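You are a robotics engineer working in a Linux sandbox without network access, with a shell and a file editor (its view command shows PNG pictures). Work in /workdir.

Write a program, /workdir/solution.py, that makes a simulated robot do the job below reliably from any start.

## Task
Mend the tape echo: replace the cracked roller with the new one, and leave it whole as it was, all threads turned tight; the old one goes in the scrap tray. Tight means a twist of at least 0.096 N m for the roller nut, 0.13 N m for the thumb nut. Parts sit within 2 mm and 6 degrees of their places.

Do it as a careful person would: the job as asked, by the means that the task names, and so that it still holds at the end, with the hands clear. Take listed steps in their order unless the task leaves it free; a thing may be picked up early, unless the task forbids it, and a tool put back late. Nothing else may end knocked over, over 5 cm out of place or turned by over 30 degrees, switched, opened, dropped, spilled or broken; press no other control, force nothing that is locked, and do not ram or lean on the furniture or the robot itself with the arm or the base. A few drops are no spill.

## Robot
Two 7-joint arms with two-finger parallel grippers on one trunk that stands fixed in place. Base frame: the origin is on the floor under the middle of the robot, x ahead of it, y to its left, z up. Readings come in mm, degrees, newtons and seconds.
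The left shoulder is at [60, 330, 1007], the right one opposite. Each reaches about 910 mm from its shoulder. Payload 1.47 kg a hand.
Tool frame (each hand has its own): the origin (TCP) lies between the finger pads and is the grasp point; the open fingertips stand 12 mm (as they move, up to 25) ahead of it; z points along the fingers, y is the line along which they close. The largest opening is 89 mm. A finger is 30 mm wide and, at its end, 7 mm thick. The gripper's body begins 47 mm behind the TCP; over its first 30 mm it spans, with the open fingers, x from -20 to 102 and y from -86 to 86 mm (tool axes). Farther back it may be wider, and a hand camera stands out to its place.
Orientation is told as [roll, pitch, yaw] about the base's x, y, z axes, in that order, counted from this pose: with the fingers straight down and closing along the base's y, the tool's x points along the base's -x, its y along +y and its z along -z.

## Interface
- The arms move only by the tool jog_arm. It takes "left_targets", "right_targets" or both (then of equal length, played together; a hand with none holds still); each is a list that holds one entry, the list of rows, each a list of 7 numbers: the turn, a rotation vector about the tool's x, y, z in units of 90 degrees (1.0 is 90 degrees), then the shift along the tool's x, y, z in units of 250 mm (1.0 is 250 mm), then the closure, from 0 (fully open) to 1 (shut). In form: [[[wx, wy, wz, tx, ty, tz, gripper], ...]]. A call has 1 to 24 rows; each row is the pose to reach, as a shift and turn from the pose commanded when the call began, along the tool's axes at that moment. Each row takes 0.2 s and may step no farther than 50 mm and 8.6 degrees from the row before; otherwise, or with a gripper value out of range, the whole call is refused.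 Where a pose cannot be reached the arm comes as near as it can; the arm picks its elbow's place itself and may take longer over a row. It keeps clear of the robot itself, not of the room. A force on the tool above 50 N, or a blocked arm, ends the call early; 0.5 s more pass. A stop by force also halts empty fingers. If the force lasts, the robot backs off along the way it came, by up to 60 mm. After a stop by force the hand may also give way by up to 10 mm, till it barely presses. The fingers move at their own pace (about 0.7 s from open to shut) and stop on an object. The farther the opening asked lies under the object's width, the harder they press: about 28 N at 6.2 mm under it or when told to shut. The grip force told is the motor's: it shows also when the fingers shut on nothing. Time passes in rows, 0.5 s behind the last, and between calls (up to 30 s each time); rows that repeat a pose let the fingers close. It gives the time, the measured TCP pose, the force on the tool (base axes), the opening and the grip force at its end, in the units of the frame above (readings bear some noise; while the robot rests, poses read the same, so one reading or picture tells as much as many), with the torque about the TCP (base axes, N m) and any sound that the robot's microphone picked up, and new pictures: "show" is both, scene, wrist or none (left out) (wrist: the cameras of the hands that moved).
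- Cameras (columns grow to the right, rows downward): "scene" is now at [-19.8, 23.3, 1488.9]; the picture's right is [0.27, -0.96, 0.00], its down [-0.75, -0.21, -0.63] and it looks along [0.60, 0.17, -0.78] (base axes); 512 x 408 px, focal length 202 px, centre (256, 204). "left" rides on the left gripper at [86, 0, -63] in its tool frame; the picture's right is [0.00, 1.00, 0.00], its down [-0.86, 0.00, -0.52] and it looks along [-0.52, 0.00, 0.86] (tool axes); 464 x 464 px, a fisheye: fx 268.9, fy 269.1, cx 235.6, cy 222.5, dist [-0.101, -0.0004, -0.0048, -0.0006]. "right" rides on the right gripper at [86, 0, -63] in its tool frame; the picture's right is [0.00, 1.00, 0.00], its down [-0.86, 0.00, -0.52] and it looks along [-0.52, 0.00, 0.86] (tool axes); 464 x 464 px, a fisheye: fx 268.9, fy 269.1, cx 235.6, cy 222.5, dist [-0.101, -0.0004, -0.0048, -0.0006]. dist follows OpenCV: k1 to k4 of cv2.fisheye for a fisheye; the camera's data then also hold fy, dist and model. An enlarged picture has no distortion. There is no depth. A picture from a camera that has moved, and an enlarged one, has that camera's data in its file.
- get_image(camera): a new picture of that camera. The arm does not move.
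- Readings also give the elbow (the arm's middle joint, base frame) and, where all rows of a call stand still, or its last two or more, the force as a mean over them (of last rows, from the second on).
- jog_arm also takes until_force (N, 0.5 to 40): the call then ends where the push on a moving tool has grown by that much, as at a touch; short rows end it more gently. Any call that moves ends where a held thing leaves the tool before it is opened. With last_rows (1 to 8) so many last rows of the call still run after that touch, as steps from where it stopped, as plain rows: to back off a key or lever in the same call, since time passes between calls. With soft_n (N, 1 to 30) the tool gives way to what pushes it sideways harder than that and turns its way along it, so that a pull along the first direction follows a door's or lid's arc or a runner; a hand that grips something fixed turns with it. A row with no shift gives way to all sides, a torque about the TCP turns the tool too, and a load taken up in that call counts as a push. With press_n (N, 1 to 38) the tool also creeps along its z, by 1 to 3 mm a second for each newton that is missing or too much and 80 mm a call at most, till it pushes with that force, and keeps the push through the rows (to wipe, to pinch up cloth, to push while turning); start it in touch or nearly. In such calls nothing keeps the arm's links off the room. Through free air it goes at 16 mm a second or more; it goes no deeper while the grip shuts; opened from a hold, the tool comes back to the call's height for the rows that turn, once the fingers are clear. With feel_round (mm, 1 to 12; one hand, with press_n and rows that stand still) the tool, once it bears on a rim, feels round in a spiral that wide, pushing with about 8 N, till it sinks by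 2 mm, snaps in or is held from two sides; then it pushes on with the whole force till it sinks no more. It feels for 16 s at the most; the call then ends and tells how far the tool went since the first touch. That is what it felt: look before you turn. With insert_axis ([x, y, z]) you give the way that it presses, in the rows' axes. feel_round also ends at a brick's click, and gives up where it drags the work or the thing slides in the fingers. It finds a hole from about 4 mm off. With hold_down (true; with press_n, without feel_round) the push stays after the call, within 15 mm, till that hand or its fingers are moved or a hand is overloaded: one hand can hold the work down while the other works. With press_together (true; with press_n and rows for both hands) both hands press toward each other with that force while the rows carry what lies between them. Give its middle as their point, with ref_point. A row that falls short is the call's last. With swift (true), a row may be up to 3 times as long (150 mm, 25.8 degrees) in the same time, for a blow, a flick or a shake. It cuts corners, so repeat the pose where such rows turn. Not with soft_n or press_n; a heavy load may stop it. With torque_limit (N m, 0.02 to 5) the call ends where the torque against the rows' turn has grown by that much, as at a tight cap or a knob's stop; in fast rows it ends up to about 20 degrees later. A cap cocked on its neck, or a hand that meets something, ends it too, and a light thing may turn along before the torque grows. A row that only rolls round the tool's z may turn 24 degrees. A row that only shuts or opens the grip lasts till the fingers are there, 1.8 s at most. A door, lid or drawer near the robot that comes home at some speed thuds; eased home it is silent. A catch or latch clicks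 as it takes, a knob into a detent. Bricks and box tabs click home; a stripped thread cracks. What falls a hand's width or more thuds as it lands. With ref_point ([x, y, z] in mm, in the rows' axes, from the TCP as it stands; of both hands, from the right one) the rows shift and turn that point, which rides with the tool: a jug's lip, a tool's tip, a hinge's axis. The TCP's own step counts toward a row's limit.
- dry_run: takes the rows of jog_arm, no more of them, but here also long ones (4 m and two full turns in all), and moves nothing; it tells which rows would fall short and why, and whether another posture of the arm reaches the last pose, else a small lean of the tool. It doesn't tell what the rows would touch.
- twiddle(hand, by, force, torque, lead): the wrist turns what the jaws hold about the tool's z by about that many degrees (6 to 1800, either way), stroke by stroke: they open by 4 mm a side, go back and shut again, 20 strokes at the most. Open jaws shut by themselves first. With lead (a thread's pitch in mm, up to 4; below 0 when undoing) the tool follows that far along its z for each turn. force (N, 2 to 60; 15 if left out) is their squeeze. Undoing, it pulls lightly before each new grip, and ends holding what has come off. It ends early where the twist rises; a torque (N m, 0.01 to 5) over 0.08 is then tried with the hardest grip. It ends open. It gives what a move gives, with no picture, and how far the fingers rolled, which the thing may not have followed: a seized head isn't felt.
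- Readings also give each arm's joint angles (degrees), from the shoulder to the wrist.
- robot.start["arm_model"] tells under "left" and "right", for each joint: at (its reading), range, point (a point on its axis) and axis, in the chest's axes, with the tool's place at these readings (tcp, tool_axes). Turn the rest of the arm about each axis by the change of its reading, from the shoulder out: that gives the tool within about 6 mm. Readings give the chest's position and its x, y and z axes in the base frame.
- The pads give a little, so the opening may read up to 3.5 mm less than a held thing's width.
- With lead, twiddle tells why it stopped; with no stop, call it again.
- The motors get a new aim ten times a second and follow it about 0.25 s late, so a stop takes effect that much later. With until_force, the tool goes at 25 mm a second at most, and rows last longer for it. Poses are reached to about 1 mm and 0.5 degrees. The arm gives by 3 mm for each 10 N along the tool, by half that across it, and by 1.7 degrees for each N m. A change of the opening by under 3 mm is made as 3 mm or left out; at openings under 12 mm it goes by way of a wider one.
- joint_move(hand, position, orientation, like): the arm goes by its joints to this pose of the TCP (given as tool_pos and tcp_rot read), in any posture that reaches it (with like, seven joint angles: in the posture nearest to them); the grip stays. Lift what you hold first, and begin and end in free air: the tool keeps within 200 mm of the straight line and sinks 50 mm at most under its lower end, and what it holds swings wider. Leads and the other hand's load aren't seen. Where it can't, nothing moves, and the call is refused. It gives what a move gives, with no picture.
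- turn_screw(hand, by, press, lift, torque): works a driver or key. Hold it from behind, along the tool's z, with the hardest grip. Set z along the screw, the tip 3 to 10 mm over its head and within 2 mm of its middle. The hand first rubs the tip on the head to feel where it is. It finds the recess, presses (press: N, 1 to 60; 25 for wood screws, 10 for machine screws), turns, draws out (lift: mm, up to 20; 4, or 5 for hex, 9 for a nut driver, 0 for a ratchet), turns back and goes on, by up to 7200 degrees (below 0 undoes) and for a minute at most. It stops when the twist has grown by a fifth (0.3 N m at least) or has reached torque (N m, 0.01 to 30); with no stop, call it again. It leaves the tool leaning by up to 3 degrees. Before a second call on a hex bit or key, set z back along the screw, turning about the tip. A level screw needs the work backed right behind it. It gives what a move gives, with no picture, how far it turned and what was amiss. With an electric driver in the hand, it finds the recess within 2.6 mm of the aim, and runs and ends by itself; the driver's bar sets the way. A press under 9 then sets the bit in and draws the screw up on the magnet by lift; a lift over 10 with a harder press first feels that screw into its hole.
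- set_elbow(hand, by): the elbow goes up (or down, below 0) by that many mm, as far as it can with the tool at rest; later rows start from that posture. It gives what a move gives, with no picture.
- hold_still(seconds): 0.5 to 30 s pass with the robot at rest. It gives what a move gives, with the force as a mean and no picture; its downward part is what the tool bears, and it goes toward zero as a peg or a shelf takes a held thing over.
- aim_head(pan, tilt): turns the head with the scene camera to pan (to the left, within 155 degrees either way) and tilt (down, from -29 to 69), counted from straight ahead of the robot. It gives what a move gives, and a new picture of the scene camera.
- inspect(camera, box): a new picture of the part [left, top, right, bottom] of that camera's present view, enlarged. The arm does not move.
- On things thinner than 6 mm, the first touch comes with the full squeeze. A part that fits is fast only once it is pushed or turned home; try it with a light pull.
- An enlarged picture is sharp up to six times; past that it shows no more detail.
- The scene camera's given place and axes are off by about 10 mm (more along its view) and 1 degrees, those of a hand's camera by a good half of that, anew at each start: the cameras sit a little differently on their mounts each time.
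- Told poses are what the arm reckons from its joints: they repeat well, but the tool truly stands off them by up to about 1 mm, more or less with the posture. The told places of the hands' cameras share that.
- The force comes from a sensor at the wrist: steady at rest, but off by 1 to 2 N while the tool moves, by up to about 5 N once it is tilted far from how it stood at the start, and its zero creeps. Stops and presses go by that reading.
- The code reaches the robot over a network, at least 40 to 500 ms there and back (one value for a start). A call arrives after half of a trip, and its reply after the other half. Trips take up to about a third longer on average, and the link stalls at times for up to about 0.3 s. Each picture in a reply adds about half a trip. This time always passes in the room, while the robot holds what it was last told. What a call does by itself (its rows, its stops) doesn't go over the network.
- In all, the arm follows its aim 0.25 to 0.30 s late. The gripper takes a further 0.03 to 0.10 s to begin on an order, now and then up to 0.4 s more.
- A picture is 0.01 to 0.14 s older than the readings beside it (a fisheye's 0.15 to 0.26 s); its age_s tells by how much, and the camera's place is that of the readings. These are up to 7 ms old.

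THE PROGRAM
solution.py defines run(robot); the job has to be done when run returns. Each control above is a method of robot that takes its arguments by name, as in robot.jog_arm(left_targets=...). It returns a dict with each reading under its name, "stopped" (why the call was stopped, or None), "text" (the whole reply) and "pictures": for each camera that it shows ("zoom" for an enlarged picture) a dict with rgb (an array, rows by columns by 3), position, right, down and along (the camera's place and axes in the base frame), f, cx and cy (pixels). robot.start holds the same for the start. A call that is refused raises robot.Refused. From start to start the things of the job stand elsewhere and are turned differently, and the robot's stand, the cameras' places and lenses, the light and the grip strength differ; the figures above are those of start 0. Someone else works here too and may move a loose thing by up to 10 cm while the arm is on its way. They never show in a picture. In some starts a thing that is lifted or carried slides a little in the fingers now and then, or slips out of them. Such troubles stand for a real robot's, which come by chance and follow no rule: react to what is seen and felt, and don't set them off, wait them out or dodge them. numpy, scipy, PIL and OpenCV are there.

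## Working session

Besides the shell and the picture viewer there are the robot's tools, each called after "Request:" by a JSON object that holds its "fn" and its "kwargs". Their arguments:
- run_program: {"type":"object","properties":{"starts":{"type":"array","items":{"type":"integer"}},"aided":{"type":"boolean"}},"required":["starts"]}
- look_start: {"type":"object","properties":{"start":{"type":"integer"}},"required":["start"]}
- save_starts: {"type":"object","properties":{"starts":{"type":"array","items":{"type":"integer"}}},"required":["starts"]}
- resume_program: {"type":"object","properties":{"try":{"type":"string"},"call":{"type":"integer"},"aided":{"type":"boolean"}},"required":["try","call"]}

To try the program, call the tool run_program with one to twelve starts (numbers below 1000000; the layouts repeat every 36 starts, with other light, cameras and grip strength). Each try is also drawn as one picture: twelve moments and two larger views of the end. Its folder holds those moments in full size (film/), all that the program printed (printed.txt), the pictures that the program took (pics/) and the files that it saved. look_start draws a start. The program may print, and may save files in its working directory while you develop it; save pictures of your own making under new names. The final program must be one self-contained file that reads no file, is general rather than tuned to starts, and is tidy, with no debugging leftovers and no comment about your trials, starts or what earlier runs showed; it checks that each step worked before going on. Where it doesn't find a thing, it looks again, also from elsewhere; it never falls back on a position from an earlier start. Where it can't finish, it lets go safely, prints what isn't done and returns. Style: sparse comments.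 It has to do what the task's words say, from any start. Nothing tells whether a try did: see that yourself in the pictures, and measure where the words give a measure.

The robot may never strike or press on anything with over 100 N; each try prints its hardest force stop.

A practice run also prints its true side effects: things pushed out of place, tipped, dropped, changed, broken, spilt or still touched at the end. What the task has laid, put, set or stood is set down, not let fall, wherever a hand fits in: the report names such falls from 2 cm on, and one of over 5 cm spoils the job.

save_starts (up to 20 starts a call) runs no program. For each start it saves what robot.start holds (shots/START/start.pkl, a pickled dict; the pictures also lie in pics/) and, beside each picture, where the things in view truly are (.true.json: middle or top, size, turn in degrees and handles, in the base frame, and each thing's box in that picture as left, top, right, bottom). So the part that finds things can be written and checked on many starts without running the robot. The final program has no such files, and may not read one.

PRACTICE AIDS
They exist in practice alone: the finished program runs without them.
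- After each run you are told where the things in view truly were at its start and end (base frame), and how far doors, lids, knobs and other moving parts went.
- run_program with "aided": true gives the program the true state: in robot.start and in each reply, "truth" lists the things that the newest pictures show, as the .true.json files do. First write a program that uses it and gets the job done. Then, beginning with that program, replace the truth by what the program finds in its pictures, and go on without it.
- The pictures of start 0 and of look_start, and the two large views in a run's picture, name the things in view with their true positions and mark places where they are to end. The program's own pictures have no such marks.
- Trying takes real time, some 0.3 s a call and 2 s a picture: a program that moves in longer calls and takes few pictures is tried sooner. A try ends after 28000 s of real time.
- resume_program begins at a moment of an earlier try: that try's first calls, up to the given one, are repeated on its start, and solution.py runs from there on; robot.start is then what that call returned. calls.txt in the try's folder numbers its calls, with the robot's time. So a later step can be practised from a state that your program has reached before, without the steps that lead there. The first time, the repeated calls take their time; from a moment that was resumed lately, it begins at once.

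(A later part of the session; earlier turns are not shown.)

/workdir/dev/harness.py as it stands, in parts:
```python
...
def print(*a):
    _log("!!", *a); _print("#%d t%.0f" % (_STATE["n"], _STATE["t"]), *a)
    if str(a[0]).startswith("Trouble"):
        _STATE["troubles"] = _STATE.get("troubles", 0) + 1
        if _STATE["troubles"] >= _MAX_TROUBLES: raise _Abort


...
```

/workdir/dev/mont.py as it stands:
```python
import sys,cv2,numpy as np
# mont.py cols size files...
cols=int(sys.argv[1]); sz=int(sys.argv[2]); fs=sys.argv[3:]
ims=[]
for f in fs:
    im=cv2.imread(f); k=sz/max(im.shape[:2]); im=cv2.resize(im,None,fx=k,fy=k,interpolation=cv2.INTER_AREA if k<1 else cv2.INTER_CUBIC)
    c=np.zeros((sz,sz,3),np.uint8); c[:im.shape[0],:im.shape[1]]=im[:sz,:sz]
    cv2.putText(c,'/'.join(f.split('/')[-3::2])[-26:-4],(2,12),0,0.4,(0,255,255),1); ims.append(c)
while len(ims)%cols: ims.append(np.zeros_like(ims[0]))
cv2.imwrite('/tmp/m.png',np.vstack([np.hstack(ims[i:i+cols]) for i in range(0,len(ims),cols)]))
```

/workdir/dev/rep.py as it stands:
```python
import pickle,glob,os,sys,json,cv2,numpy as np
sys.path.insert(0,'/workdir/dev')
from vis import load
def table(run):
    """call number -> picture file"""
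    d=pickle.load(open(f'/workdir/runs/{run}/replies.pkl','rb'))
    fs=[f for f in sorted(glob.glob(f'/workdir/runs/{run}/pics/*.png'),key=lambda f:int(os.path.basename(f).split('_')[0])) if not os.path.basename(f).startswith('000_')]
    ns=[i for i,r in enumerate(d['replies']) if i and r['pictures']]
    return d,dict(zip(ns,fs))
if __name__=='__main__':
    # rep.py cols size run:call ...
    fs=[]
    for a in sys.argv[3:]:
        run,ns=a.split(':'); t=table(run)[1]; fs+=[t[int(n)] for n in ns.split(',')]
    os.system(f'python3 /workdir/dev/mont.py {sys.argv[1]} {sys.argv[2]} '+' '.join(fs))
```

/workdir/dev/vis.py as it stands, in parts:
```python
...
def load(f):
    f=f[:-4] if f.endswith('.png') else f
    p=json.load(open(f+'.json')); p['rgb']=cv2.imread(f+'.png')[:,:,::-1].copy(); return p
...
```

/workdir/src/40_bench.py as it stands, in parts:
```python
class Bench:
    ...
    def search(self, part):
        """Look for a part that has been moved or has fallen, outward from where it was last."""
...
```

Request:
{"fn": "run_program", "kwargs": {"starts": [0,1,8], "aided": true}}

```text
start 0: the program ran to its end; ended at 971 s after 317 calls; force stops 0; side effects: none; picture: runs/014_start0/film.png
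truly, at the start (base frame, mm): new roller middle [567.0, -128.0, 747.0], turned 37.0 degrees; head cover middle [640.0, 80.0, 831.0], turned -90.0 degrees; thumb nut middle [640.0, 155.0, 845.0], turned -90.0 degrees; thumb nut middle [640.0, 5.0, 845.0], turned -90.0 degrees; echo scrap top [655.0, 360.0, 744.0], turned -90.0 degrees; scrap tray middle [655.0, 360.0, 752.0], turned -90.0 degrees; tape echo middle [679.0, 80.0, 793.0], turned -90.0 degrees
truly, at the end (base frame, mm): new roller middle [640.0, 55.0, 807.0], turned 157.0 degrees; spacer collar middle [640.0, 55.0, 818.0], turned -76.0 degrees; head cover middle [635.0, 584.0, 747.0], turned -93.0 degrees; roller nut middle [546.0, 97.0, 745.0], turned 106.0 degrees; thumb nut middle [530.0, 255.0, 746.0], turned 9.0 degrees; thumb nut middle [525.0, -40.0, 746.0], turned 114.0 degrees; cracked roller middle [656.0, 360.0, 751.0], turned 120.0 degrees; echo scrap top [655.0, 360.0, 744.0], turned -90.0 degrees; tape echo middle [680.0, 80.0, 793.0], turned -90.0 degrees; scrap tray middle [655.0, 360.0, 752.0], turned -90.0 degrees; leaflet middle [977.0, 134.0, 873.0], turned -70.0 degrees
#154 t580 Trouble: the head cover has slipped out of the fingers.
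#300 t955 Trouble: the fingers have missed the roller nut.
#312 t966 Trouble: the fingers have no room beside the roller nut.
#317 t970 Trouble: the fingers have no room beside the roller nut.
aborted
calls 317 sim 970.5 real 1232

start 1: the program ran to its end; ended at 935 s after 290 calls; force stops 0; side effects: none; picture: runs/014_start1/film.png
truly, at the start (base frame, mm): new roller middle [634.0, -318.0, 747.0], turned -104.0 degrees; head cover middle [640.0, -70.0, 831.0], turned -90.0 degrees; thumb nut middle [640.0, 5.0, 845.0], turned -90.0 degrees; thumb nut middle [640.0, -145.0, 845.0], turned -90.0 degrees; echo scrap top [655.0, 210.0, 744.0], turned -90.0 degrees
truly, at the end (base frame, mm): new roller middle [634.0, -318.0, 747.0], turned -104.0 degrees; spacer collar middle [527.0, 19.0, 744.0], turned 60.0 degrees; head cover middle [549.0, -425.0, 747.0], turned -90.0 degrees; roller nut middle [520.0, -184.0, 745.0], turned -138.0 degrees; thumb nut middle [540.0, 104.0, 746.0], turned 12.0 degrees; thumb nut middle [560.0, -274.0, 746.0], turned 1.0 degrees; cracked roller middle [525.0, 160.0, 747.0], turned 0.0 degrees; echo scrap top [655.0, 210.0, 744.0], turned -90.0 degrees; scrap tray middle [655.0, 210.0, 752.0], turned -90.0 degrees; tape echo middle [679.0, -70.0, 793.0], turned -90.0 degrees
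#245 t882 Trouble: the cracked roller is no longer where it was.
#260 t900 Trouble: the cracked roller is no longer where it was.
#275 t918 Trouble: the cracked roller is no longer where it was.
#290 t935 Trouble: the cracked roller is no longer where it was.
aborted
calls 290 sim 934.8 real 1157

start 8: the program ran to its end; ended at 942 s after 294 calls; force stops 0; side effects: none; picture: runs/014_start8/film.png
truly, at the start (base frame, mm): new roller middle [571.0, -97.0, 747.0], turned -32.0 degrees; head cover middle [690.0, 80.0, 831.0], turned -90.0 degrees; thumb nut middle [690.0, 155.0, 845.0], turned -90.0 degrees; thumb nut middle [690.0, 5.0, 845.0], turned -90.0 degrees; echo scrap top [705.0, 360.0, 744.0], turned -90.0 degrees
truly, at the end (base frame, mm): new roller middle [690.0, 55.0, 807.0], turned 88.0 degrees; spacer collar middle [602.0, 232.0, 744.0], turned 135.0 degrees; head cover middle [609.0, 570.0, 747.0], turned -90.0 degrees; roller nut middle [565.0, 40.0, 745.0], turned 102.0 degrees; thumb nut middle [579.0, 255.0, 746.0], turned 11.0 degrees; thumb nut middle [576.0, -35.0, 746.0], turned 121.0 degrees; cracked roller middle [705.0, 359.0, 751.0], turned 120.0 degrees; echo scrap top [705.0, 360.0, 744.0], turned -90.0 degrees; scrap tray middle [705.0, 360.0, 752.0], turned -90.0 degrees; tape echo middle [729.0, 80.0, 793.0], turned -90.0 degrees
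#273 t922 Trouble: the spacer collar is no longer where it was.
#284 t932 Trouble: the fingers have no room beside the spacer collar.
#289 t937 Trouble: the fingers have no room beside the spacer collar.
#294 t941 Trouble: the fingers have no room beside the spacer collar.
aborted
calls 294 sim 941.4 real 1203
```

```bash
cd /workdir; sed -n 1,400p runs/014_start0/log.txt | cut -c1-250 | awk '/^1[34][0-9] |^15[0-9] |^16[0-9] /{p=1} /^17[0-9] /{p=0} p' | grep -v inspect | head -75
```

```text
130 t549 park/set_down/over/go l  p [524.5, -39.9, 892.5] [-0.1, -0.1, 29.9] F [0.1, 0.4, -0.2] Mz 0.0 op 24.1 28.0 j7 -100.3 el 260.0
131 t550 park/set_down/over/straighten l {'by': 150} p [524.9, -39.7, 892.5] [-0.1, -0.1, 30.1] F [-0.7, 0.6, -0.3] Mz 0.0 op 24.1 28.2 j7 -104.9 el 242.1
      > left hand out of reach, approached as far as the arm can: row 1
   == check [] False (array([ 0.  ,  0.  , 27.11]), array([-0.15, -0.55,  0.  ]))
132 t552 take_off/park/set_down/go l  p [524.3, -39.7, 795.4] [-0.5, -0.4, 30.1] F [-0.1, 0.7, 0.0] Mz 0.0 op 24.1 28.3 j7 -103.6 el 225.1
133 t553 take_off/park/set_down/go l {'until_force': 5} p [524.3, -40.0, 771.8] [-0.6, -0.3, 30.1] F [0.1, 0.5, -0.3] Mz 0.0 op 24.1 28.1 j7 -103.0 el 221.1
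134 t555 take_off/park/set_down/go l {'until_force': 3} p [524.3, -40.0, 766.9] [-0.5, -0.3, 30.1] F [0.1, 0.6, 0.1] Mz 0.0 op 24.1 27.8 j7 -102.9 el 220.3
      > stopped in row 6 (left hand): touch
135 t556 park/set_down/release/fingers l  p [524.2, -40.0, 766.9] [-0.5, -0.3, 30.1] F [0.1, 0.6, 0.0] Mz 0.0 op 36.0 0.0 j7 -102.9 el 220.3
136 t557 park/set_down/release/go l  p [523.6, -39.8, 801.8] [0.0, 0.0, 30.1] F [-0.2, 0.8, -0.2] Mz -0.01 op 36.0 0.0 j7 -103.7 el 226.9
137 measure/look_at/look/settle hold_still 
      sight thumb nut [524.54 -40.13 739.34] -> (array([-0.66,  0.08,  0.  ]), np.float64(0.24)) scores [0.92, 0.31, 0.17] swell 0.02 share 0.99 | true ([525.0, -40.0, 746.0], 0, 114.0)
   == take_off ['right thumb nut'] None 
139 t560 lift_off/approach/rise/go l  p [523.7, -39.9, 889.3] [0.1, 0.0, 30.1] F [-0.2, 0.6, 0.0] Mz -0.01 op 36.0 0.0 j7 -105.1 el 239.9
140 t561 take_off/lift_off/approach/fingers l  p [523.9, -40.0, 889.7] [0.0, 0.0, 30.1] F [0.2, 0.3, 0.0] Mz -0.01 op 67.9 0.1 j7 -105.1 el 239.9
141 t564 lift_off/approach/over/go l  p [639.8, 79.4, 889.6] [0.3, 0.0, 90.0] F [0.0, 0.2, 0.0] Mz 0.0 op 67.9 0.1 j7 -64.9 el 252.9
142 measure/look_at/look/settle hold_still 
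      sight head cover [639.64  80.09 823.34] -> (array([-0.61, -0.37,  0.  ]), np.float64(0.06)) scores [0.87, 0.68, 0.49] swell 0.05 share 0.72 | true ([640.0, 80.0, 831.0], 0, -90.0)
144 t566 take_off/lift_off/hover/go l  p [639.0, 79.7, 883.5] [0.1, -0.1, 90.0] F [-0.3, 0.3, -0.1] Mz -0.01 op 67.9 0.1 j7 -64.8 el 253.0
145 measure/look_at/look/settle hold_still 
      sight head cover [639.03  79.73 823.34] -> (array([-0.06,  0.03,  0.  ]), np.float64(0.07)) scores [0.89, -1.0, -1.0] swell 0.04 share 0.72 | true ([640.0, 80.0, 831.0], 0, -90.0)
147 t568 take_off/lift_off/grasp/go l  p [639.1, 79.7, 866.5] [0.0, -0.1, 90.0] F [-0.7, 0.5, -0.3] Mz 0.0 op 67.9 0.1 j7 -64.7 el 251.9
148 t570 take_off/lift_off/grasp/go l {'until_force': 8} p [639.1, 79.8, 847.6] [0.1, -0.1, 90.0] F [-0.4, 0.5, 0.0] Mz 0.0 op 67.9 0.0 j7 -64.6 el 251.1
149 t572 take_off/lift_off/grasp/fingers l  p [639.1, 79.8, 847.8] [0.1, -0.1, 90.0] F [-0.4, 0.3, 0.1] Mz -0.01 op 56.0 27.7 j7 -64.6 el 251.1
150 measure/look_at/look/settle hold_still 
      sight head cover [638.97  79.76 823.34] -> (array([-0.17, -0.16,  0.  ]), np.float64(0.09)) scores [0.77, -1.0, -1.0] swell -0.12 share 0.64 | true ([640.0, 80.0, 831.0], 0, -90.0)
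      find_lie head cover [638.8   79.59 823.34] -> [ 0.02  0.04 -0.31  0.25  0.26  0.02] scores [0.77] swell -0.00 share 0.70 | true ([640.0, 80.0, 831.0], 0, -90.0)
   == note_grip ['', 'head cover'] None (array([ 0.25,  0.26, 24.46]),)
152 t576 f/take_off/lift_off/go l {'until_force': 15} p [639.7, 79.9, 874.8] [0.1, -0.1, 90.0] F [0.2, 0.3, -1.0] Mz -0.01 op 56.0 28.2 j7 -64.7 el 253.0
153 t576 take_off/park/rise/go l  p [638.9, 80.2, 889.8] [0.1, -0.1, 90.0] F [0.0, 0.4, -1.5] Mz -0.01 op 56.0 28.0 j7 -64.7 el 254.0
   == free_spot ['', 'head cover', ''] (array([634.64, 575.09, 739.34]), np.float64(90.06822926025157)) 
154 t580 park/set_down/over/go l  p [634.4, 575.4, 889.5] [0.0, 0.2, 90.1] F [0.2, 0.2, -0.3] Mz 0.0 op 48.4 2.3 j7 -115.1 el 403.0
      > heard: thud
!! Trouble: the head cover has slipped out of the fingers.
155 t581 recover/go l  p [634.2, 575.5, 889.2] [0.0, 0.1, 90.2] F [-0.2, 0.5, -0.2] Mz 0.0 op 24.9 2.9 j7 -115.0 el 403.0
      > stopped in row 1 (left hand): the held thing left the tool; the commanded pose is now the measured one
156 t582 recover/fingers l  p [634.1, 575.6, 889.0] [0.0, 0.1, 90.1] F [-0.2, 0.8, -0.1] Mz 0.0 op 67.9 0.1 j7 -115.0 el 403.0
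157 t584 f/take_off/search/fingers l  p [634.1, 575.5, 889.0] [0.0, 0.1, 90.1] F [-0.1, 0.6, -0.1] Mz 0.0 op 88.7 0.0 j7 -115.0 el 403.0
158 t586 take_off/search/over/go l  p [664.4, 450.0, 963.6] [-0.1, -0.1, 30.1] F [-0.3, 0.3, -0.3] Mz 0.0 op 88.7 0.1 j7 -158.9 el 378.0
159 take_off/search/look/settle hold_still 
      sight head cover [633.94 584.46 739.34] -> (array([ 0.44, -0.96,  0.  ]), np.float64(-2.74)) scores [0.92, -1.0, -1.0] swell 0.40 share 0.81 | true ([635.0, 584.0, 747.0], 0, -93.0)
   == search ['head cover'] None 
   == take_off ['head cover'] None 
162 t590 take_off/lift_off/approach/fingers l  p [664.5, 449.9, 963.5] [-0.2, -0.1, 30.2] F [-0.4, 0.5, 0.2] Mz -0.01 op 32.8 0.1 j7 -158.8 el 379.0
163 t594 lift_off/approach/over/go l  p [639.1, 55.2, 892.2] [-0.2, -0.2, 180.0] F [-0.3, 0.3, -0.3] Mz 0.0 op 32.8 0.0 j7 23.4 el 226.0
164 measure/look_at/look/settle hold_still 
      sight roller nut [639.74  55.09 821.34] -> (array([-0.01, -0.14,  0.  ]), np.float64(0.24)) scores [0.86, 0.39, 0.38] swell 0.03 share 0.92 | true ([640.0, 55.0, 827.0], 0, -90.0)
166 t596 take_off/lift_off/hover/go l  p [639.5, 54.8, 883.9] [0.0, -0.1, -180.0] F [0.2, 0.4, 0.4] Mz -0.01 op 32.8 0.1 j7 23.4 el 224.9
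167 measure/look_at/look/settle hold_still 
      sight roller nut [639.73  54.96 821.34] -> (array([-0.04,  0.  ,  0.  ]), np.float64(0.24)) scores [0.88, -1.0, -1.0] swell 0.03 share 0.92 | true ([640.0, 55.0, 827.0], 0, -90.0)
169 t598 take_off/lift_off/grasp/go l  p [639.1, 55.2, 861.7] [-0.1, -0.1, -179.9] F [-0.4, 0.8, 0.1] Mz -0.01 op 32.8 0.2 j7 22.4 el 220.1
```

View /workdir/runs/014_start0/film.png

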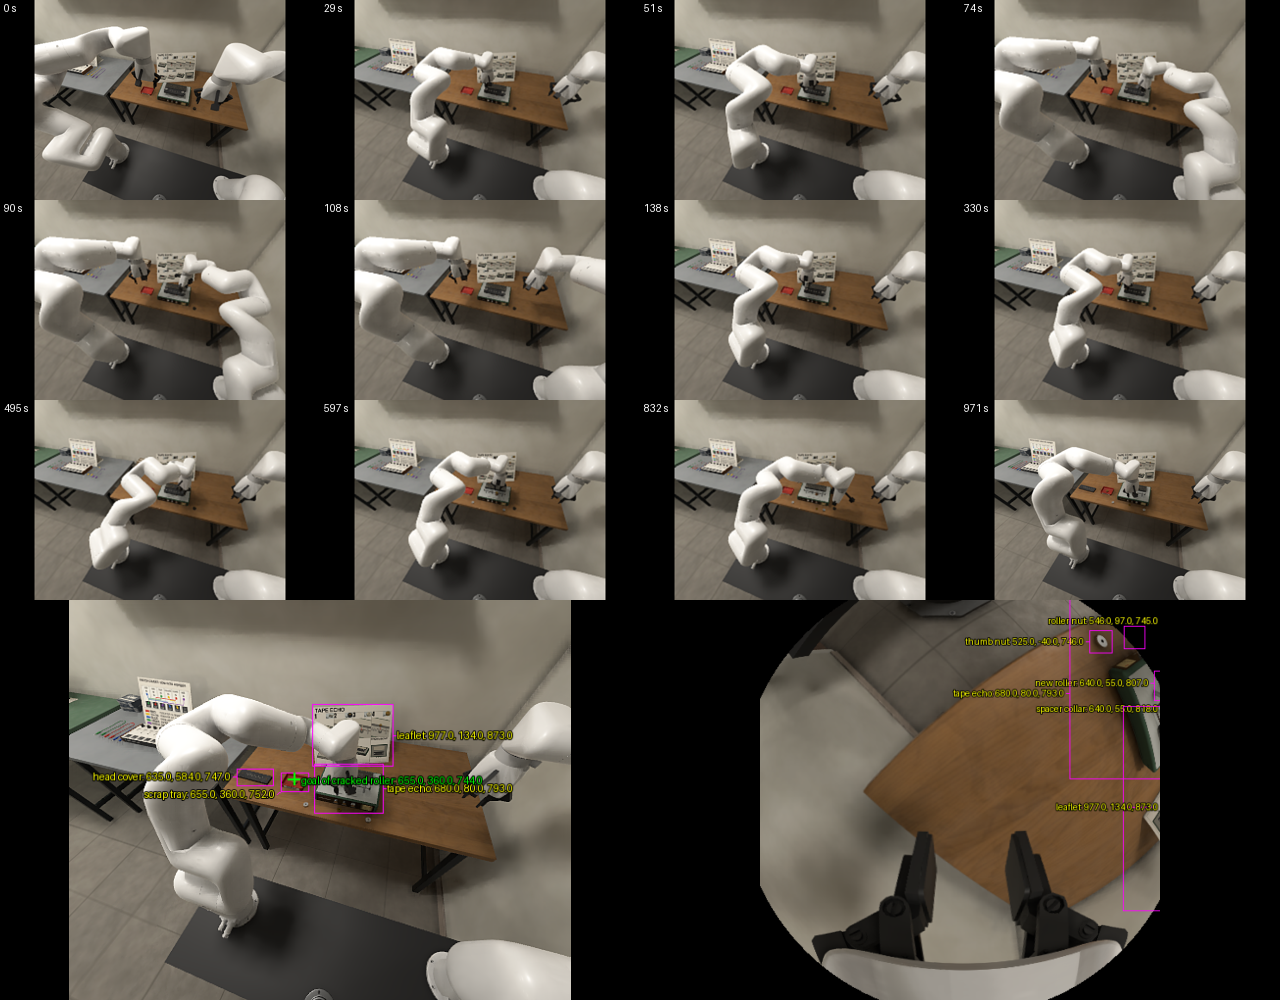

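```bash
cd /workdir; cat > dev/lg.py <<'EOF'
import sys,re
# lg.py run from to [width]
run,a,b=sys.argv[1],int(sys.argv[2]),int(sys.argv[3]); w=int(sys.argv[4]) if len(sys.argv)>4 else 200
n=0
for l in open(f'/workdir/runs/{run}/log.txt'):
    m=re.match(r'(\d+) ',l)
    if m: n=int(m.group(1))
    if a<=n<=b and not re.search(r'inspect|settle hold_still',l):
        l=re.sub(r'np\.float64\(([-\d.]+?\.\d{1,2})\d*\)',r'\1',l); l=l.replace('array(','').replace('])',']').replace(', ',' ')
        l=re.sub(r' +',' ',l); l=re.sub(r'^(\d+ t\d+ )\S*?([^/ ]+/[^/ ]+) ',r'\1\2 ',l); l=re.sub(r' el [-\d.]+','',l)
        print(l.rstrip()[:w])
EOF
python3 dev/lg.py 014_start0 222 317
```

```text
 sight cracked roller [639.87 54.92 799.34] -> ([-0.03 -0.13 0. ] 0.24) scores [0.44 -1.0 -1.0] swell -0.04 share 0.75 | true ([640.0 55.0 807.0] 0 -90.0)
 find_lie cracked roller [639.84 54.79 799.34] -> [ 0.21 0. 0.15 0.19 -1.07 -0. ] scores [0.47] swell -0.00 share 0.48 | true ([640.0 55.0 807.0] 0 -90.0)
 == note_grip ['' 'cracked roller'] None ([ 5.19 0.11 31.77],)
223 t857 lift_off/go l {'until_force': 15} p [634.8 55.2 864.2] [0.0 0.0 180.0] F [-0.5 0.0 -0.5] Mz 0.0 op 26.7 27.6 j7 26.3
224 t858 rise/go l p [634.5 55.4 897.5] [0.0 0.1 180.0] F [-0.1 0.0 -0.5] Mz -0.01 op 26.7 28.1 j7 26.2
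225 t863 over/go l p [655.8 364.5 896.5] [-0.3 0.2 30.1] F [-0.6 -0.2 -0.3] Mz 0.0 op 26.7 28.3 j7 -146.3
227 f/discard/spot_tray/survey get_image left
228 t865 over/go l p [659.2 362.2 896.6] [-0.2 0.2 30.2] F [0.0 0.3 -0.2] Mz -0.01 op 26.7 28.0 j7 -145.8
 find_lie cracked roller [639.84 54.79 799.34] -> [ 0.21 0.03 0.19 0.23 -1.09 0. ] scores [0.77] swell 0.00 share 0.51 | true ([656.0 360.0 872.0] 0 120.0)
 == check [] True ([ 5.19 0.11 31.77] [-0.05 0.09 0. ])
230 t866 set_down/go l p [659.7 361.3 804.8] [-0.3 0.2 30.2] F [0.0 -0.2 -0.5] Mz 0.0 op 26.7 28.2 j7 -143.8
231 t868 set_down/go l {'until_force': 5} p [659.2 361.9 780.3] [-0.2 0.2 30.2] F [-0.1 0.5 -0.3] Mz 0.0 op 26.7 27.6 j7 -143.3
232 t870 set_down/go l {'until_force': 3} p [659.6 361.9 775.4] [-0.2 0.2 30.2] F [0.1 0.1 0.2] Mz -0.01 op 26.7 28.0 j7 -143.2
 > stopped in row 6 (left hand): touch
233 t871 release/fingers l p [659.6 361.9 775.4] [-0.3 0.2 30.2] F [-0.2 0.1 -0.1] Mz 0.0 op 39.1 0.1 j7 -143.2
234 t872 release/go l p [658.9 361.5 810.3] [-0.3 0.2 30.2] F [-0.5 0.1 0.0] Mz -0.01 op 39.1 0.1 j7 -143.8
 sight cracked roller [655.02 359.24 743.34] -> ([0.39 0.39 0. ] 0.07) scores [0.71 0.25 0.15] swell -0.06 share 0.70 | true ([656.0 360.0 751.0] 0 120.0)
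 == discard ['cracked roller'] None
237 t874 rise/go l p [658.7 361.6 897.7] [0.2 -0.1 29.8] F [-0.3 0.3 -0.4] Mz -0.01 op 39.1 0.1 j7 -145.6
238 t876 approach/fingers l p [658.8 361.6 897.5] [0.2 -0.1 29.8] F [-0.3 0.2 -0.2] Mz -0.01 op 39.1 0.1 j7 -145.6
239 t880 over/go l p [568.3 -122.4 896.2] [-0.2 0.0 59.9] F [-0.3 0.3 0.0] Mz -0.01 op 39.1 0.1 j7 -70.9
 sight new roller [ 567.11 -126.98 739.34] -> ([-0.69 -0.47 0. ] 0.24) scores [0.94 0.34 0.07] swell 0.01 share 0.96 | true ([567.0 -128.0 747.0] 0 37.0)
242 t882 over/go l p [568.8 -123.1 897.2] [0.2 -0.3 59.9] F [-0.4 0.2 -0.2] Mz 0.0 op 39.1 0.0 j7 -70.9
243 t883 hover/go l p [569.0 -123.1 805.9] [0.1 -0.3 59.9] F [-0.5 0.0 -0.1] Mz 0.0 op 39.1 0.0 j7 -69.6
 sight new roller [ 566.42 -127.45 739.34] -> ([-0.22 -0.21 0. ] 0.24) scores [0.92 -1.0 -1.0] swell -0.02 share 0.96 | true ([567.0 -128.0 747.0] 0 37.0)
246 t885 grasp/go l p [569.0 -123.6 788.4] [-0.1 -0.1 59.9] F [0.1 0.4 0.4] Mz 0.0 op 39.1 0.1 j7 -69.4
247 t887 grasp/go l {'until_force': 8} p [568.2 -123.3 771.3] [0.0 0.0 59.9] F [0.0 0.0 0.2] Mz 0.0 op 39.1 0.1 j7 -69.2
248 t888 grasp/fingers l p [568.3 -123.3 771.6] [0.0 0.0 59.9] F [-0.3 0.2 0.5] Mz 0.0 op 27.5 28.4 j7 -69.2
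 sight new roller [ 566.2 -127.66 739.34] -> ([-0.43 0.11 0. ] 0.24) scores [0.82 -1.0 -1.0] swell 0.01 share 0.89 | true ([567.0 -127.0 747.0] 1 36.0)
 find_lie new roller [ 565.76 -127.55 739.34] -> [-0.51 -0.89 0.98 -0.99 1.17 0. ] scores [0.81] swell 0.00 share 0.44 | true ([567.0 -127.0 747.0] 1 36.0)
 == note_grip ['' 'new roller'] None ([ 4.86 0.11 32.26],)
251 t890 pick/go l p [568.2 -123.2 786.3] [0.0 0.0 59.9] F [-0.4 0.2 -0.3] Mz -0.01 op 27.5 27.6 j7 -69.4
252 t892 rise/go l p [568.5 -123.7 898.1] [-0.1 0.0 59.9] F [-0.3 0.1 -0.3] Mz 0.0 op 27.5 28.0 j7 -71.0
253 t896 over/go l p [634.7 55.4 896.9] [0.2 -0.1 -179.7] F [-0.4 -0.1 -0.2] Mz 0.0 op 27.5 27.9 j7 25.8
 find_lie new roller [ 565.76 -127.55 739.34] -> [-0.53 -1. 1.09 -0.74 1.3 0. ] scores [0.82] swell -0.00 share 0.42 | true ([640.0 55.0 873.0] 1 157.0)
 == check [] True ([ 4.86 0.11 32.26] [0. 0. 0.])
255 t897 insert/go l p [634.5 55.1 864.6] [0.2 -0.1 -179.9] F [0.2 0.0 -0.3] Mz 0.01 op 27.5 27.4 j7 25.7
257 t901 insert/go l {'until_force': 4} p [634.6 55.2 845.4] [0.2 -0.1 -179.9] F [-0.2 0.6 -0.1] Mz 0.0 op 27.5 27.9 j7 25.7
258 t904 insert/go l {'until_force': 4} p [634.9 55.1 831.5] [0.2 -0.1 -179.9] F [0.2 0.0 0.1] Mz 0.0 op 27.5 28.1 j7 25.7
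 > stopped in row 11 (left hand): touch
259 t906 release/fingers l p [634.9 55.0 831.4] [-0.3 -0.2 -179.9] F [0.1 0.1 0.2] Mz 0.01 op 38.3 0.0 j7 26.0
260 t907 release/go l p [634.7 55.2 866.8] [-0.3 -0.2 -179.9] F [-0.3 0.2 -0.1] Mz 0.01 op 38.3 0.0 j7 26.0
 find_rise new roller [639.7 54.96 799.34] -> -0.02 scores [0.09] swell -0.01 share 0.83 | true ([640.0 55.0 807.0] 0 157.0)
 == put_on ['new roller'] None
263 t909 rise/go l p [635.1 54.9 892.2] [-0.2 -0.1 -179.9] F [-0.4 0.1 -0.1] Mz 0.0 op 38.3 0.0 j7 26.0
264 t910 approach/fingers l p [634.8 55.1 892.7] [-0.2 0.0 -179.9] F [-0.2 0.4 0.2] Mz 0.0 op 28.4 0.0 j7 26.0
265 t914 over/go l p [515.4 -97.5 892.6] [0.0 0.0 60.0] F [0.1 0.1 -0.3] Mz 0.01 op 28.4 0.0 j7 -67.7
 sight spacer collar [514.53 -97.83 739.34] -> ([0.25 0.74 0. ] 0.07) scores [0.98 0.07 0.06] swell 0.16 share 0.52 | true ([516.0 -97.0 744.0] 0 165.0)
268 t916 over/go l p [514.8 -96.9 891.6] [0.1 0.0 60.2] F [-0.4 0.3 -0.1] Mz 0.0 op 28.4 0.0 j7 -67.5
269 t917 hover/go l p [514.5 -97.7 801.5] [0.0 0.0 60.1] F [-0.2 0.4 -0.1] Mz 0.01 op 28.4 0.0 j7 -65.7
 sight spacer collar [514.78 -97.09 739.34] -> ([-0.36 -0.65 0. ] 0.07) scores [0.96 -1.0 -1.0] swell 0.02 share 0.62 | true ([516.0 -97.0 744.0] 0 165.0)
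272 t919 grasp/go l p [514.5 -97.3 778.3] [0.0 0.0 60.1] F [-0.2 0.3 0.1] Mz 0.0 op 28.4 0.1 j7 -65.2
273 t921 grasp/go l {'until_force': 8} p [514.3 -97.8 766.3] [0.1 0.0 60.2] F [-0.4 0.1 -0.1] Mz 0.01 op 28.4 0.2 j7 -64.9
274 t922 grasp/fingers l p [514.3 -97.8 766.5] [0.1 0.0 60.2] F [-0.5 0.2 0.1] Mz 0.01 op 17.7 28.1 j7 -64.9
 sight spacer collar [514.42 -97.74 739.34] -> ([-0.32 0.07 0. ] 0.07) scores [0.58 0.31 -1.0] swell -0.05 share 0.65 | true ([516.0 -97.0 744.0] 0 164.0)
 find_lie spacer collar [514.1 -97.66 739.34] -> [ 0.02 0.02 -0. -0.23 0.23 0. ] scores [0.59] swell 0.00 share 0.57 | true ([516.0 -97.0 744.0] 0 164.0)
 == note_grip ['' 'spacer collar'] None ([-0.02 0.2 27.16],)
277 t924 pick/go l p [514.4 -97.8 781.0] [0.1 0.0 60.2] F [-0.2 0.6 -0.1] Mz 0.0 op 17.7 27.7 j7 -65.2
278 t926 rise/go l p [514.2 -97.8 893.0] [0.1 0.0 60.2] F [-0.1 0.0 -0.1] Mz -0.01 op 17.7 27.7 j7 -67.5
279 t929 over/go l p [639.8 55.3 892.2] [0.1 -0.1 -179.9] F [-0.5 -0.2 0.1] Mz 0.0 op 17.7 28.5 j7 25.8
 find_lie spacer collar [514.1 -97.66 739.34] -> [-0.35 -0.74 0.77 -0.55 0.67 -0. ] scores [0.48] swell 0.00 share 0.57 | true ([640.0 55.0 870.0] 0 -76.0)
 == check [] True ([ 0.9 0.16 26.38] [ 0.12 0.5 -0. ])
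281 t931 insert/go l p [638.9 54.8 859.0] [0.1 -0.1 179.9] F [0.1 0.2 0.1] Mz 0.0 op 17.7 27.6 j7 25.7
283 t935 insert/go l {'until_force': 4} p [639.4 54.7 840.4] [0.1 -0.1 179.9] F [-0.1 0.0 0.4] Mz 0.01 op 17.7 27.3 j7 25.7
 > stopped in row 14 (left hand): touch
284 t936 release/fingers l p [639.5 54.7 840.4] [0.1 -0.1 179.9] F [-0.4 0.0 0.1] Mz 0.01 op 28.7 0.2 j7 25.7
285 t938 release/go l p [638.4 55.5 874.7] [0.1 -0.1 179.9] F [0.2 0.4 -0.2] Mz 0.0 op 28.7 0.0 j7 25.7
 find_rise spacer collar [639.7 54.96 813.34] -> 0.41 scores [0.06] swell 0.03 share 0.43 | true ([640.0 55.0 818.0] 0 -76.0)
 == put_on ['spacer collar'] None
288 t940 rise/go l p [638.9 55.4 892.2] [0.1 -0.1 180.0] F [0.2 0.3 -0.3] Mz 0.0 op 28.7 0.0 j7 25.7
289 t941 approach/fingers l p [639.0 55.3 892.6] [0.1 0.0 180.0] F [0.1 0.2 -0.1] Mz 0.0 op 32.8 0.1 j7 25.7
290 t945 over/go l p [521.1 24.7 892.0] [-0.2 -0.2 29.9] F [-0.2 0.4 -0.2] Mz 0.01 op 32.8 0.1 j7 -107.7
 sight roller nut [520.54 24.99 739.34] -> ([0.36 0.26 0. ] 0.07) scores [0.95 0.42 0.25] swell 0.01 share 0.98 | true ([522.0 25.0 745.0] 0 102.0)
293 t947 over/go l p [520.7 25.6 891.9] [-0.2 -0.3 30.0] F [0.0 0.2 -0.1] Mz 0.0 op 32.8 0.0 j7 -107.7
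294 t949 hover/go l p [521.0 25.3 800.7] [0.2 0.0 30.0] F [-0.1 0.1 0.3] Mz 0.0 op 32.8 0.0 j7 -104.1
 sight roller nut [520.91 25.25 739.34] -> ([-0.29 -0.24 0. ] 0.07) scores [0.88 0.18 -1.0] swell 0.02 share 0.99 | true ([522.0 25.0 745.0] 0 102.0)
297 t951 grasp/go l p [521.2 24.8 780.3] [0.1 -0.1 29.9] F [-0.1 -0.2 0.4] Mz 0.01 op 32.8 0.1 j7 -103.1
298 t952 grasp/go l {'until_force': 8} p [520.7 25.1 766.8] [0.1 0.0 30.0] F [-0.3 0.1 -0.1] Mz 0.0 op 32.8 0.1 j7 -102.5
299 t953 grasp/fingers l p [520.5 25.1 767.0] [0.1 0.0 30.0] F [-0.1 0.5 0.0] Mz 0.0 op 0.0 22.5 j7 -102.5
300 t955 grasp/fingers l p [520.5 25.1 766.9] [0.1 0.0 30.0] F [0.0 0.5 0.0] Mz 0.0 op 32.8 0.1 j7 -102.5
!! Trouble: the fingers have missed the roller nut.
301 t956 recover/fingers l p [520.5 25.2 766.9] [0.1 0.0 30.0] F [0.1 0.4 0.1] Mz 0.0 op 36.0 0.1 j7 -102.5
302 t958 rise/go l p [521.0 25.3 892.4] [0.1 0.0 30.0] F [-0.6 0.5 -0.3] Mz 0.0 op 36.0 0.0 j7 -107.5
303 t959 search/fingers l p [520.1 24.7 892.8] [0.1 0.0 30.0] F [-0.4 0.3 -0.2] Mz 0.0 op 88.4 0.0 j7 -107.5
304 t960 over/go l p [550.6 24.8 966.4] [0.1 0.0 30.0] F [0.0 0.0 -0.3] Mz 0.0 op 88.4 0.1 j7 -110.2
305 t961 over/straighten l {'by': 150} p [550.4 25.4 966.6] [0.1 -0.1 30.0] F [0.0 0.2 -0.1] Mz 0.0 op 88.4 0.0 j7 -110.2
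 > left hand out of reach approached as far as the arm can: row 1
 sight roller nut [545.07 97.1 739.34] -> ([ 0.1 -0.2 0. ] 0.07) scores [0.99 0.46 0.23] swell -0.02 share 0.98 | true ([546.0 97.0 745.0] 0 106.0)
 == search ['roller nut'] None
309 t964 approach/fingers l p [550.4 25.3 966.7] [0.1 -0.1 30.0] F [0.2 -0.1 -0.3] Mz 0.0 op 33.1 0.0 j7 -110.2
310 t965 over/go l p [545.2 96.8 892.2] [0.0 0.0 30.0] F [-0.2 0.2 0.2] Mz 0.01 op 33.1 0.1 j7 -116.6
 sight roller nut [545.16 96.91 739.34] -> ([-0.23 -0.3 0. ] 0.07) scores [0.93 0.39 0.21] swell 0.01 share 0.99 | true ([546.0 97.0 745.0] 0 106.0)
!! Trouble: the fingers have no room beside the roller nut.
313 t968 recover/fingers l p [545.1 96.6 892.2] [0.1 0.0 30.0] F [-0.3 0.2 0.1] Mz 0.01 op 36.5 0.1 j7 -116.6
314 t969 approach/fingers l p [545.1 96.6 892.2] [0.1 0.0 30.0] F [0.0 0.3 0.2] Mz 0.0 op 33.1 0.0 j7 -116.6
315 t969 over/go l p [545.1 96.6 892.2] [0.1 0.0 30.0] F [-0.3 0.2 0.1] Mz 0.01 op 33.1 0.2 j7 -116.6
 sight roller nut [544.93 96.61 739.34] -> ([ 0.05 -0. 0. ] 0.07) scores [0.94 0.4 0.24] swell 0.01 share 0.98 | true ([546.0 97.0 745.0] 0 106.0)
!! Trouble: the fingers have no room beside the roller nut.
```

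```bash
cd /workdir; python3 dev/lg.py 014_start1 205 262 | grep -v "rise/go\|release/"; echo; python3 dev/lg.py 014_start8 262 285 | grep -v "rise/go\|release/"; python3 -c "
import pickle
d=pickle.load(open('shots/0/start.pkl','rb'))
for s in ('left','right'): print(d['arm_model'][s]['range'])"
```

```text
205 t829 set_down/go r p [526.5 19.9 796.4] [0.5 -1.8 -30.2] F [0.6 -0.2 0.1] Mz -0.01 op 16.5 27.8 j7 -109.2
206 t831 set_down/go r {'until_force': 5} p [526.4 19.4 771.1] [0.3 -1.8 -30.2] F [0.2 -0.6 0.3] Mz 0.0 op 16.5 27.8 j7 -108.8
207 t832 set_down/go r {'until_force': 3} p [526.5 19.5 767.7] [0.4 -1.8 -30.2] F [0.3 -0.4 0.6] Mz -0.01 op 16.5 27.6 j7 -108.7
 > stopped in row 6 (right hand): touch
 sight spacer collar [525.74 19.87 740.29] -> ([ 1.78 -0.36 0. ] -0.02) scores [0.79 0.1 0.09] swell 0.42 share 0.87 | true ([527.0 19.0 744.0] 0 60.0)
 == take_off ['spacer collar'] None
213 t839 approach/fingers r p [527.1 19.5 898.8] [0.2 0.0 -30.2] F [0.6 0.1 0.0] Mz -0.01 op 38.7 0.1 j7 -110.9
214 t844 over/go r p [635.1 -94.8 898.6] [0.0 -0.1 179.8] F [0.8 -0.1 0.4] Mz -0.01 op 38.7 0.0 j7 15.4
 sight cracked roller [640.37 -95.08 800.29] -> ([-0.11 -0.41 0. ] 0.0) scores [0.48 0.26 0.25] swell -0.02 share 0.67 | true ([640.0 -95.0 807.0] 0 -90.0)
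217 t846 hover/go r p [634.9 -95.9 866.6] [0.0 -0.1 179.9] F [0.8 -0.4 -0.4] Mz -0.01 op 38.7 0.0 j7 13.9
 sight cracked roller [640.26 -95.49 800.29] -> ([0.23 0.12 0. ] 0.0) scores [0.45 -1.0 -1.0] swell 0.06 share 0.63 | true ([640.0 -95.0 807.0] 0 -90.0)
220 t849 grasp/go r p [635.3 -95.0 849.2] [0.0 -0.1 179.9] F [0.3 -0.4 -0.2] Mz -0.01 op 38.7 0.0 j7 13.7
221 t850 grasp/go r {'until_force': 8} p [635.9 -94.8 832.2] [0.0 -0.1 179.9] F [0.5 0.0 0.0] Mz -0.01 op 38.7 0.0 j7 13.4
222 t852 grasp/fingers r p [635.8 -94.6 832.6] [0.0 -0.1 179.9] F [0.5 -0.2 0.5] Mz -0.01 op 26.8 28.3 j7 13.4
 sight cracked roller [640.49 -95.37 800.29] -> ([-0.38 0.77 0. ] 0.0) scores [0.41 0.12 0.11] swell 0.02 share 0.74 | true ([640.0 -95.0 807.0] 0 -90.0)
 find_lie cracked roller [640.11 -94.6 800.29] -> [ 0.9 0.03 0.88 -0.14 -0.84 0. ] scores [0.45] swell -0.00 share 0.46 | true ([640.0 -95.0 807.0] 0 -90.0)
 == note_grip ['' 'cracked roller'] None ([ 4.36 -0.01 32.3 ],)
225 t856 lift_off/go r {'until_force': 15} p [635.2 -94.8 866.0] [0.0 -0.1 179.9] F [0.6 -0.6 -0.6] Mz -0.01 op 26.8 28.2 j7 14.2
 == free_spot ['' 'cracked roller' ''] ([525.37 159.92 740.29] 90)
227 t860 over/go r p [525.2 154.9 898.1] [0.1 -0.2 -90.0] F [0.3 -0.3 -0.3] Mz -0.02 op 26.8 27.9 j7 -43.4
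 find_lie cracked roller [640.11 -94.6 800.29] -> [ 0.85 0.02 0.87 -0.27 -0.62 -0. ] scores [0.7] swell -0.00 share 0.53 | true ([524.0 160.0 872.0] 0 0.0)
 == check [] True ([ 4.36 -0.01 32.3 ] [-0.1 -0. 0. ])
229 t862 set_down/go r p [525.9 155.4 802.8] [0.2 -0.1 -90.1] F [0.5 0.0 0.1] Mz -0.01 op 26.8 27.8 j7 -44.0
230 t864 set_down/go r {'until_force': 5} p [524.8 155.1 777.6] [0.1 -0.2 -90.0] F [0.4 -0.6 0.1] Mz -0.01 op 26.8 28.0 j7 -43.9
231 t865 set_down/go r {'until_force': 3} p [525.4 155.1 772.5] [0.1 -0.2 -90.0] F [0.3 -0.2 0.7] Mz -0.01 op 26.8 27.6 j7 -43.9
 > stopped in row 6 (right hand): touch
 sight cracked roller [525.45 159.35 740.29] -> ([-0.05 0.49 0. ] -0.02) scores [0.65 0.28 0.2] swell 0.09 share 0.73 | true ([525.0 160.0 747.0] 0 0.0)
 == take_off ['cracked roller' ''] None
237 t874 rest/go r p [523.3 -332.8 1006.9] [0.1 -0.2 -40.0] F [0.1 0.2 -0.5] Mz -0.01 op 39.2 0.1 j7 -139.9
238 t875 approach/fingers l p [519.4 329.7 1007.0] [0.0 -0.2 40.1] F [-0.2 -0.2 0.0] Mz 0.02 op 38.7 0.1 j7 -138.9
239 t877 over/go l p [524.6 164.0 896.9] [-0.1 -0.1 90.2] F [-0.1 -0.1 -0.4] Mz 0.02 op 38.7 0.0 j7 -71.2
 sight cracked roller [525.39 159.84 740.29] -> ([-0.36 0.48 0. ] -0.02) scores [0.7 0.29 0.09] swell -0.02 share 0.89 | true ([525.0 160.0 747.0] 0 0.0)
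242 t880 over/go l p [524.9 165.2 897.8] [-0.2 0.1 90.1] F [-0.2 -0.1 0.1] Mz 0.01 op 38.7 0.0 j7 -71.5
243 t881 hover/go l p [524.9 165.4 807.3] [-0.2 0.1 90.1] F [-0.1 0.0 0.2] Mz 0.02 op 38.7 0.0 j7 -72.8
 sight cracked roller [525.03 160.32 740.29] -> None scores [0.77 -1.0 -1.0] swell 0.13 share 0.16 | true ([525.0 160.0 747.0] 0 0.0)
!! Trouble: the cracked roller is no longer where it was.
246 t884 recover/fingers l p [525.0 165.3 807.4] [-0.2 0.1 90.1] F [-0.1 -0.2 0.4] Mz 0.02 op 38.7 0.0 j7 -72.9
248 t887 search/fingers l p [524.8 165.7 898.6] [-0.2 0.1 90.1] F [-0.1 -0.2 0.1] Mz 0.02 op 88.9 0.1 j7 -71.4
249 t889 over/go l p [559.7 162.0 971.9] [0.1 -0.2 29.7] F [-0.3 -0.2 0.1] Mz 0.01 op 88.9 0.1 j7 -131.8
 sight cracked roller [525.03 160.32 740.29] -> ([ 0.4 -0.12 0. ] -0.02) scores [0.75 -1.0 -1.0] swell 0.02 share 0.94 | true ([525.0 160.0 747.0] 0 0.0)
 == search ['cracked roller'] None
 == take_off ['cracked roller' ''] None
253 t892 approach/fingers l p [559.8 162.2 972.1] [0.0 -0.2 29.9] F [-0.2 -0.2 0.1] Mz 0.02 op 38.5 0.1 j7 -131.7
254 t894 over/go l p [525.4 165.3 898.1] [-0.2 -0.1 90.1] F [-0.2 -0.4 0.2] Mz 0.01 op 38.5 0.0 j7 -70.9
 sight cracked roller [525.43 160.2 740.29] -> ([-0.25 0.09 0. ] -0.02) scores [0.67 0.29 0.09] swell -0.02 share 0.88 | true ([525.0 160.0 747.0] 0 0.0)
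257 t897 over/go l p [525.6 165.2 898.3] [-0.2 -0.1 89.9] F [-0.1 -0.2 0.2] Mz 0.02 op 38.5 0.2 j7 -71.1
258 t898 hover/go l p [524.9 165.6 807.0] [0.3 -0.1 90.0] F [-0.1 -0.3 0.1] Mz 0.01 op 38.5 0.0 j7 -73.4
 sight cracked roller [525.18 160.29 740.29] -> None scores [0.76 -1.0 -1.0] swell -0.14 share 0.19 | true ([525.0 160.0 747.0] 0 0.0)
!! Trouble: the cracked roller is no longer where it was.
261 t901 recover/fingers l p [524.9 165.5 807.4] [0.3 -0.1 89.9] F [0.0 -0.3 0.2] Mz 0.02 op 38.5 0.0 j7 -73.4

 find_rise new roller [689.61 55.19 799.74] -> -0.91 scores [0.12] swell 0.07 share 0.81 | true ([690.0 55.0 807.0] 0 88.0)
 == put_on ['new roller'] None
266 t913 approach/fingers l p [683.9 56.0 893.5] [0.0 -0.1 180.0] F [-0.2 0.1 0.8] Mz 0.02 op 29.2 0.0 j7 20.8
267 t918 over/go l p [564.5 189.9 892.6] [-0.2 -0.1 29.8] F [-0.5 0.6 0.6] Mz 0.01 op 29.2 0.1 j7 -131.4
 sight spacer collar [565.01 189.97 739.74] -> ([-0.18 0.11 0. ] 0.04) scores [0.97 0.1 0.09] swell 0.27 share 0.49 | true ([565.0 190.0 744.0] 0 135.0)
270 t920 over/go l p [564.8 189.8 892.6] [-0.2 0.0 30.0] F [-0.3 0.1 0.5] Mz 0.01 op 29.2 0.1 j7 -131.2
271 t921 hover/go l p [564.6 189.8 802.1] [-0.2 0.0 30.0] F [0.0 0.5 0.6] Mz 0.01 op 29.2 0.0 j7 -128.7
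 sight spacer collar [564.83 190.08 739.74] -> None scores [0.15 -1.0 -1.0] swell 0.01 share 0.20 | true ([602.0 232.0 744.0] 0 135.0)
!! Trouble: the spacer collar is no longer where it was.
274 t923 recover/fingers l p [564.4 189.8 802.2] [-0.2 0.0 30.0] F [-0.2 0.2 0.5] Mz 0.01 op 36.4 0.1 j7 -128.7
276 t926 search/fingers l p [564.0 189.7 892.8] [-0.2 -0.1 30.0] F [-0.2 0.5 0.4] Mz 0.01 op 88.7 0.1 j7 -131.0
277 t927 over/go l p [594.2 190.2 966.5] [0.3 0.1 30.0] F [-0.2 0.2 0.3] Mz 0.02 op 88.7 0.1 j7 -131.9
 sight spacer collar [601.14 232.76 739.74] -> ([ 0.12 -0.5 0. ] 0.04) scores [0.97 -1.0 -1.0] swell 0.31 share 0.52 | true ([602.0 232.0 744.0] 0 135.0)
 == search ['spacer collar'] None
281 t930 approach/fingers l p [594.1 190.2 966.8] [0.3 0.1 30.0] F [-0.3 0.2 0.5] Mz 0.01 op 28.9 0.0 j7 -131.9
282 t932 over/go l p [601.3 232.0 893.1] [0.3 0.2 30.0] F [-0.4 0.3 0.5] Mz 0.01 op 28.9 0.0 j7 -135.7
 sight spacer collar [601.27 232.26 739.74] -> ([ 0.41 -0.04 0. ] 0.04) scores [0.94 0.17 0.14] swell 0.26 share 0.54 | true ([602.0 232.0 744.0] 0 135.0)
!! Trouble: the fingers have no room beside the spacer collar.
285 t934 recover/fingers l p [601.3 232.2 893.4] [0.3 0.1 30.0] F [-0.4 0.3 0.3] Mz 0.01 op 35.7 0.1 j7 -135.7
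[[-175.0, 175.0], [-116.0, 118.0], [-175.0, 175.0], [-3.0, 181.0], [-175.0, 175.0], [-95.0, 178.0], [-175.0, 175.0]]
[[-175.0, 175.0], [-116.0, 118.0], [-175.0, 175.0], [-3.0, 181.0], [-175.0, 175.0], [-95.0, 178.0], [-175.0, 175.0]]
```

```bash
cd /workdir; grep -n "inspect" runs/014_start1/log.txt | awk '{print $1}' | cut -d: -f2 | tail -22 | tr '\n' ' '; echo; grep inspect runs/014_start0/log.txt | awk '{print $1}' | tail -32 | tr '\n' ' '
```

```text
199 204 211 216 219 224 228 235 241 245 251 252 256 260 266 267 271 275 281 282 286 290 
151 160 161 165 168 185 190 193 198 202 209 214 217 222 229 236 241 245 250 254 262 267 271 276 280 287 292 296 307 308 312 317 
```

```bash
cd /workdir; python3 dev/rep.py 5 300 014_start1:204,211,219,224,228,235,241,245,252 014_start0:151,161,185,198,202,214,250,254,262,276,280,287,296,307,308,271
```

```text
(no output)
```

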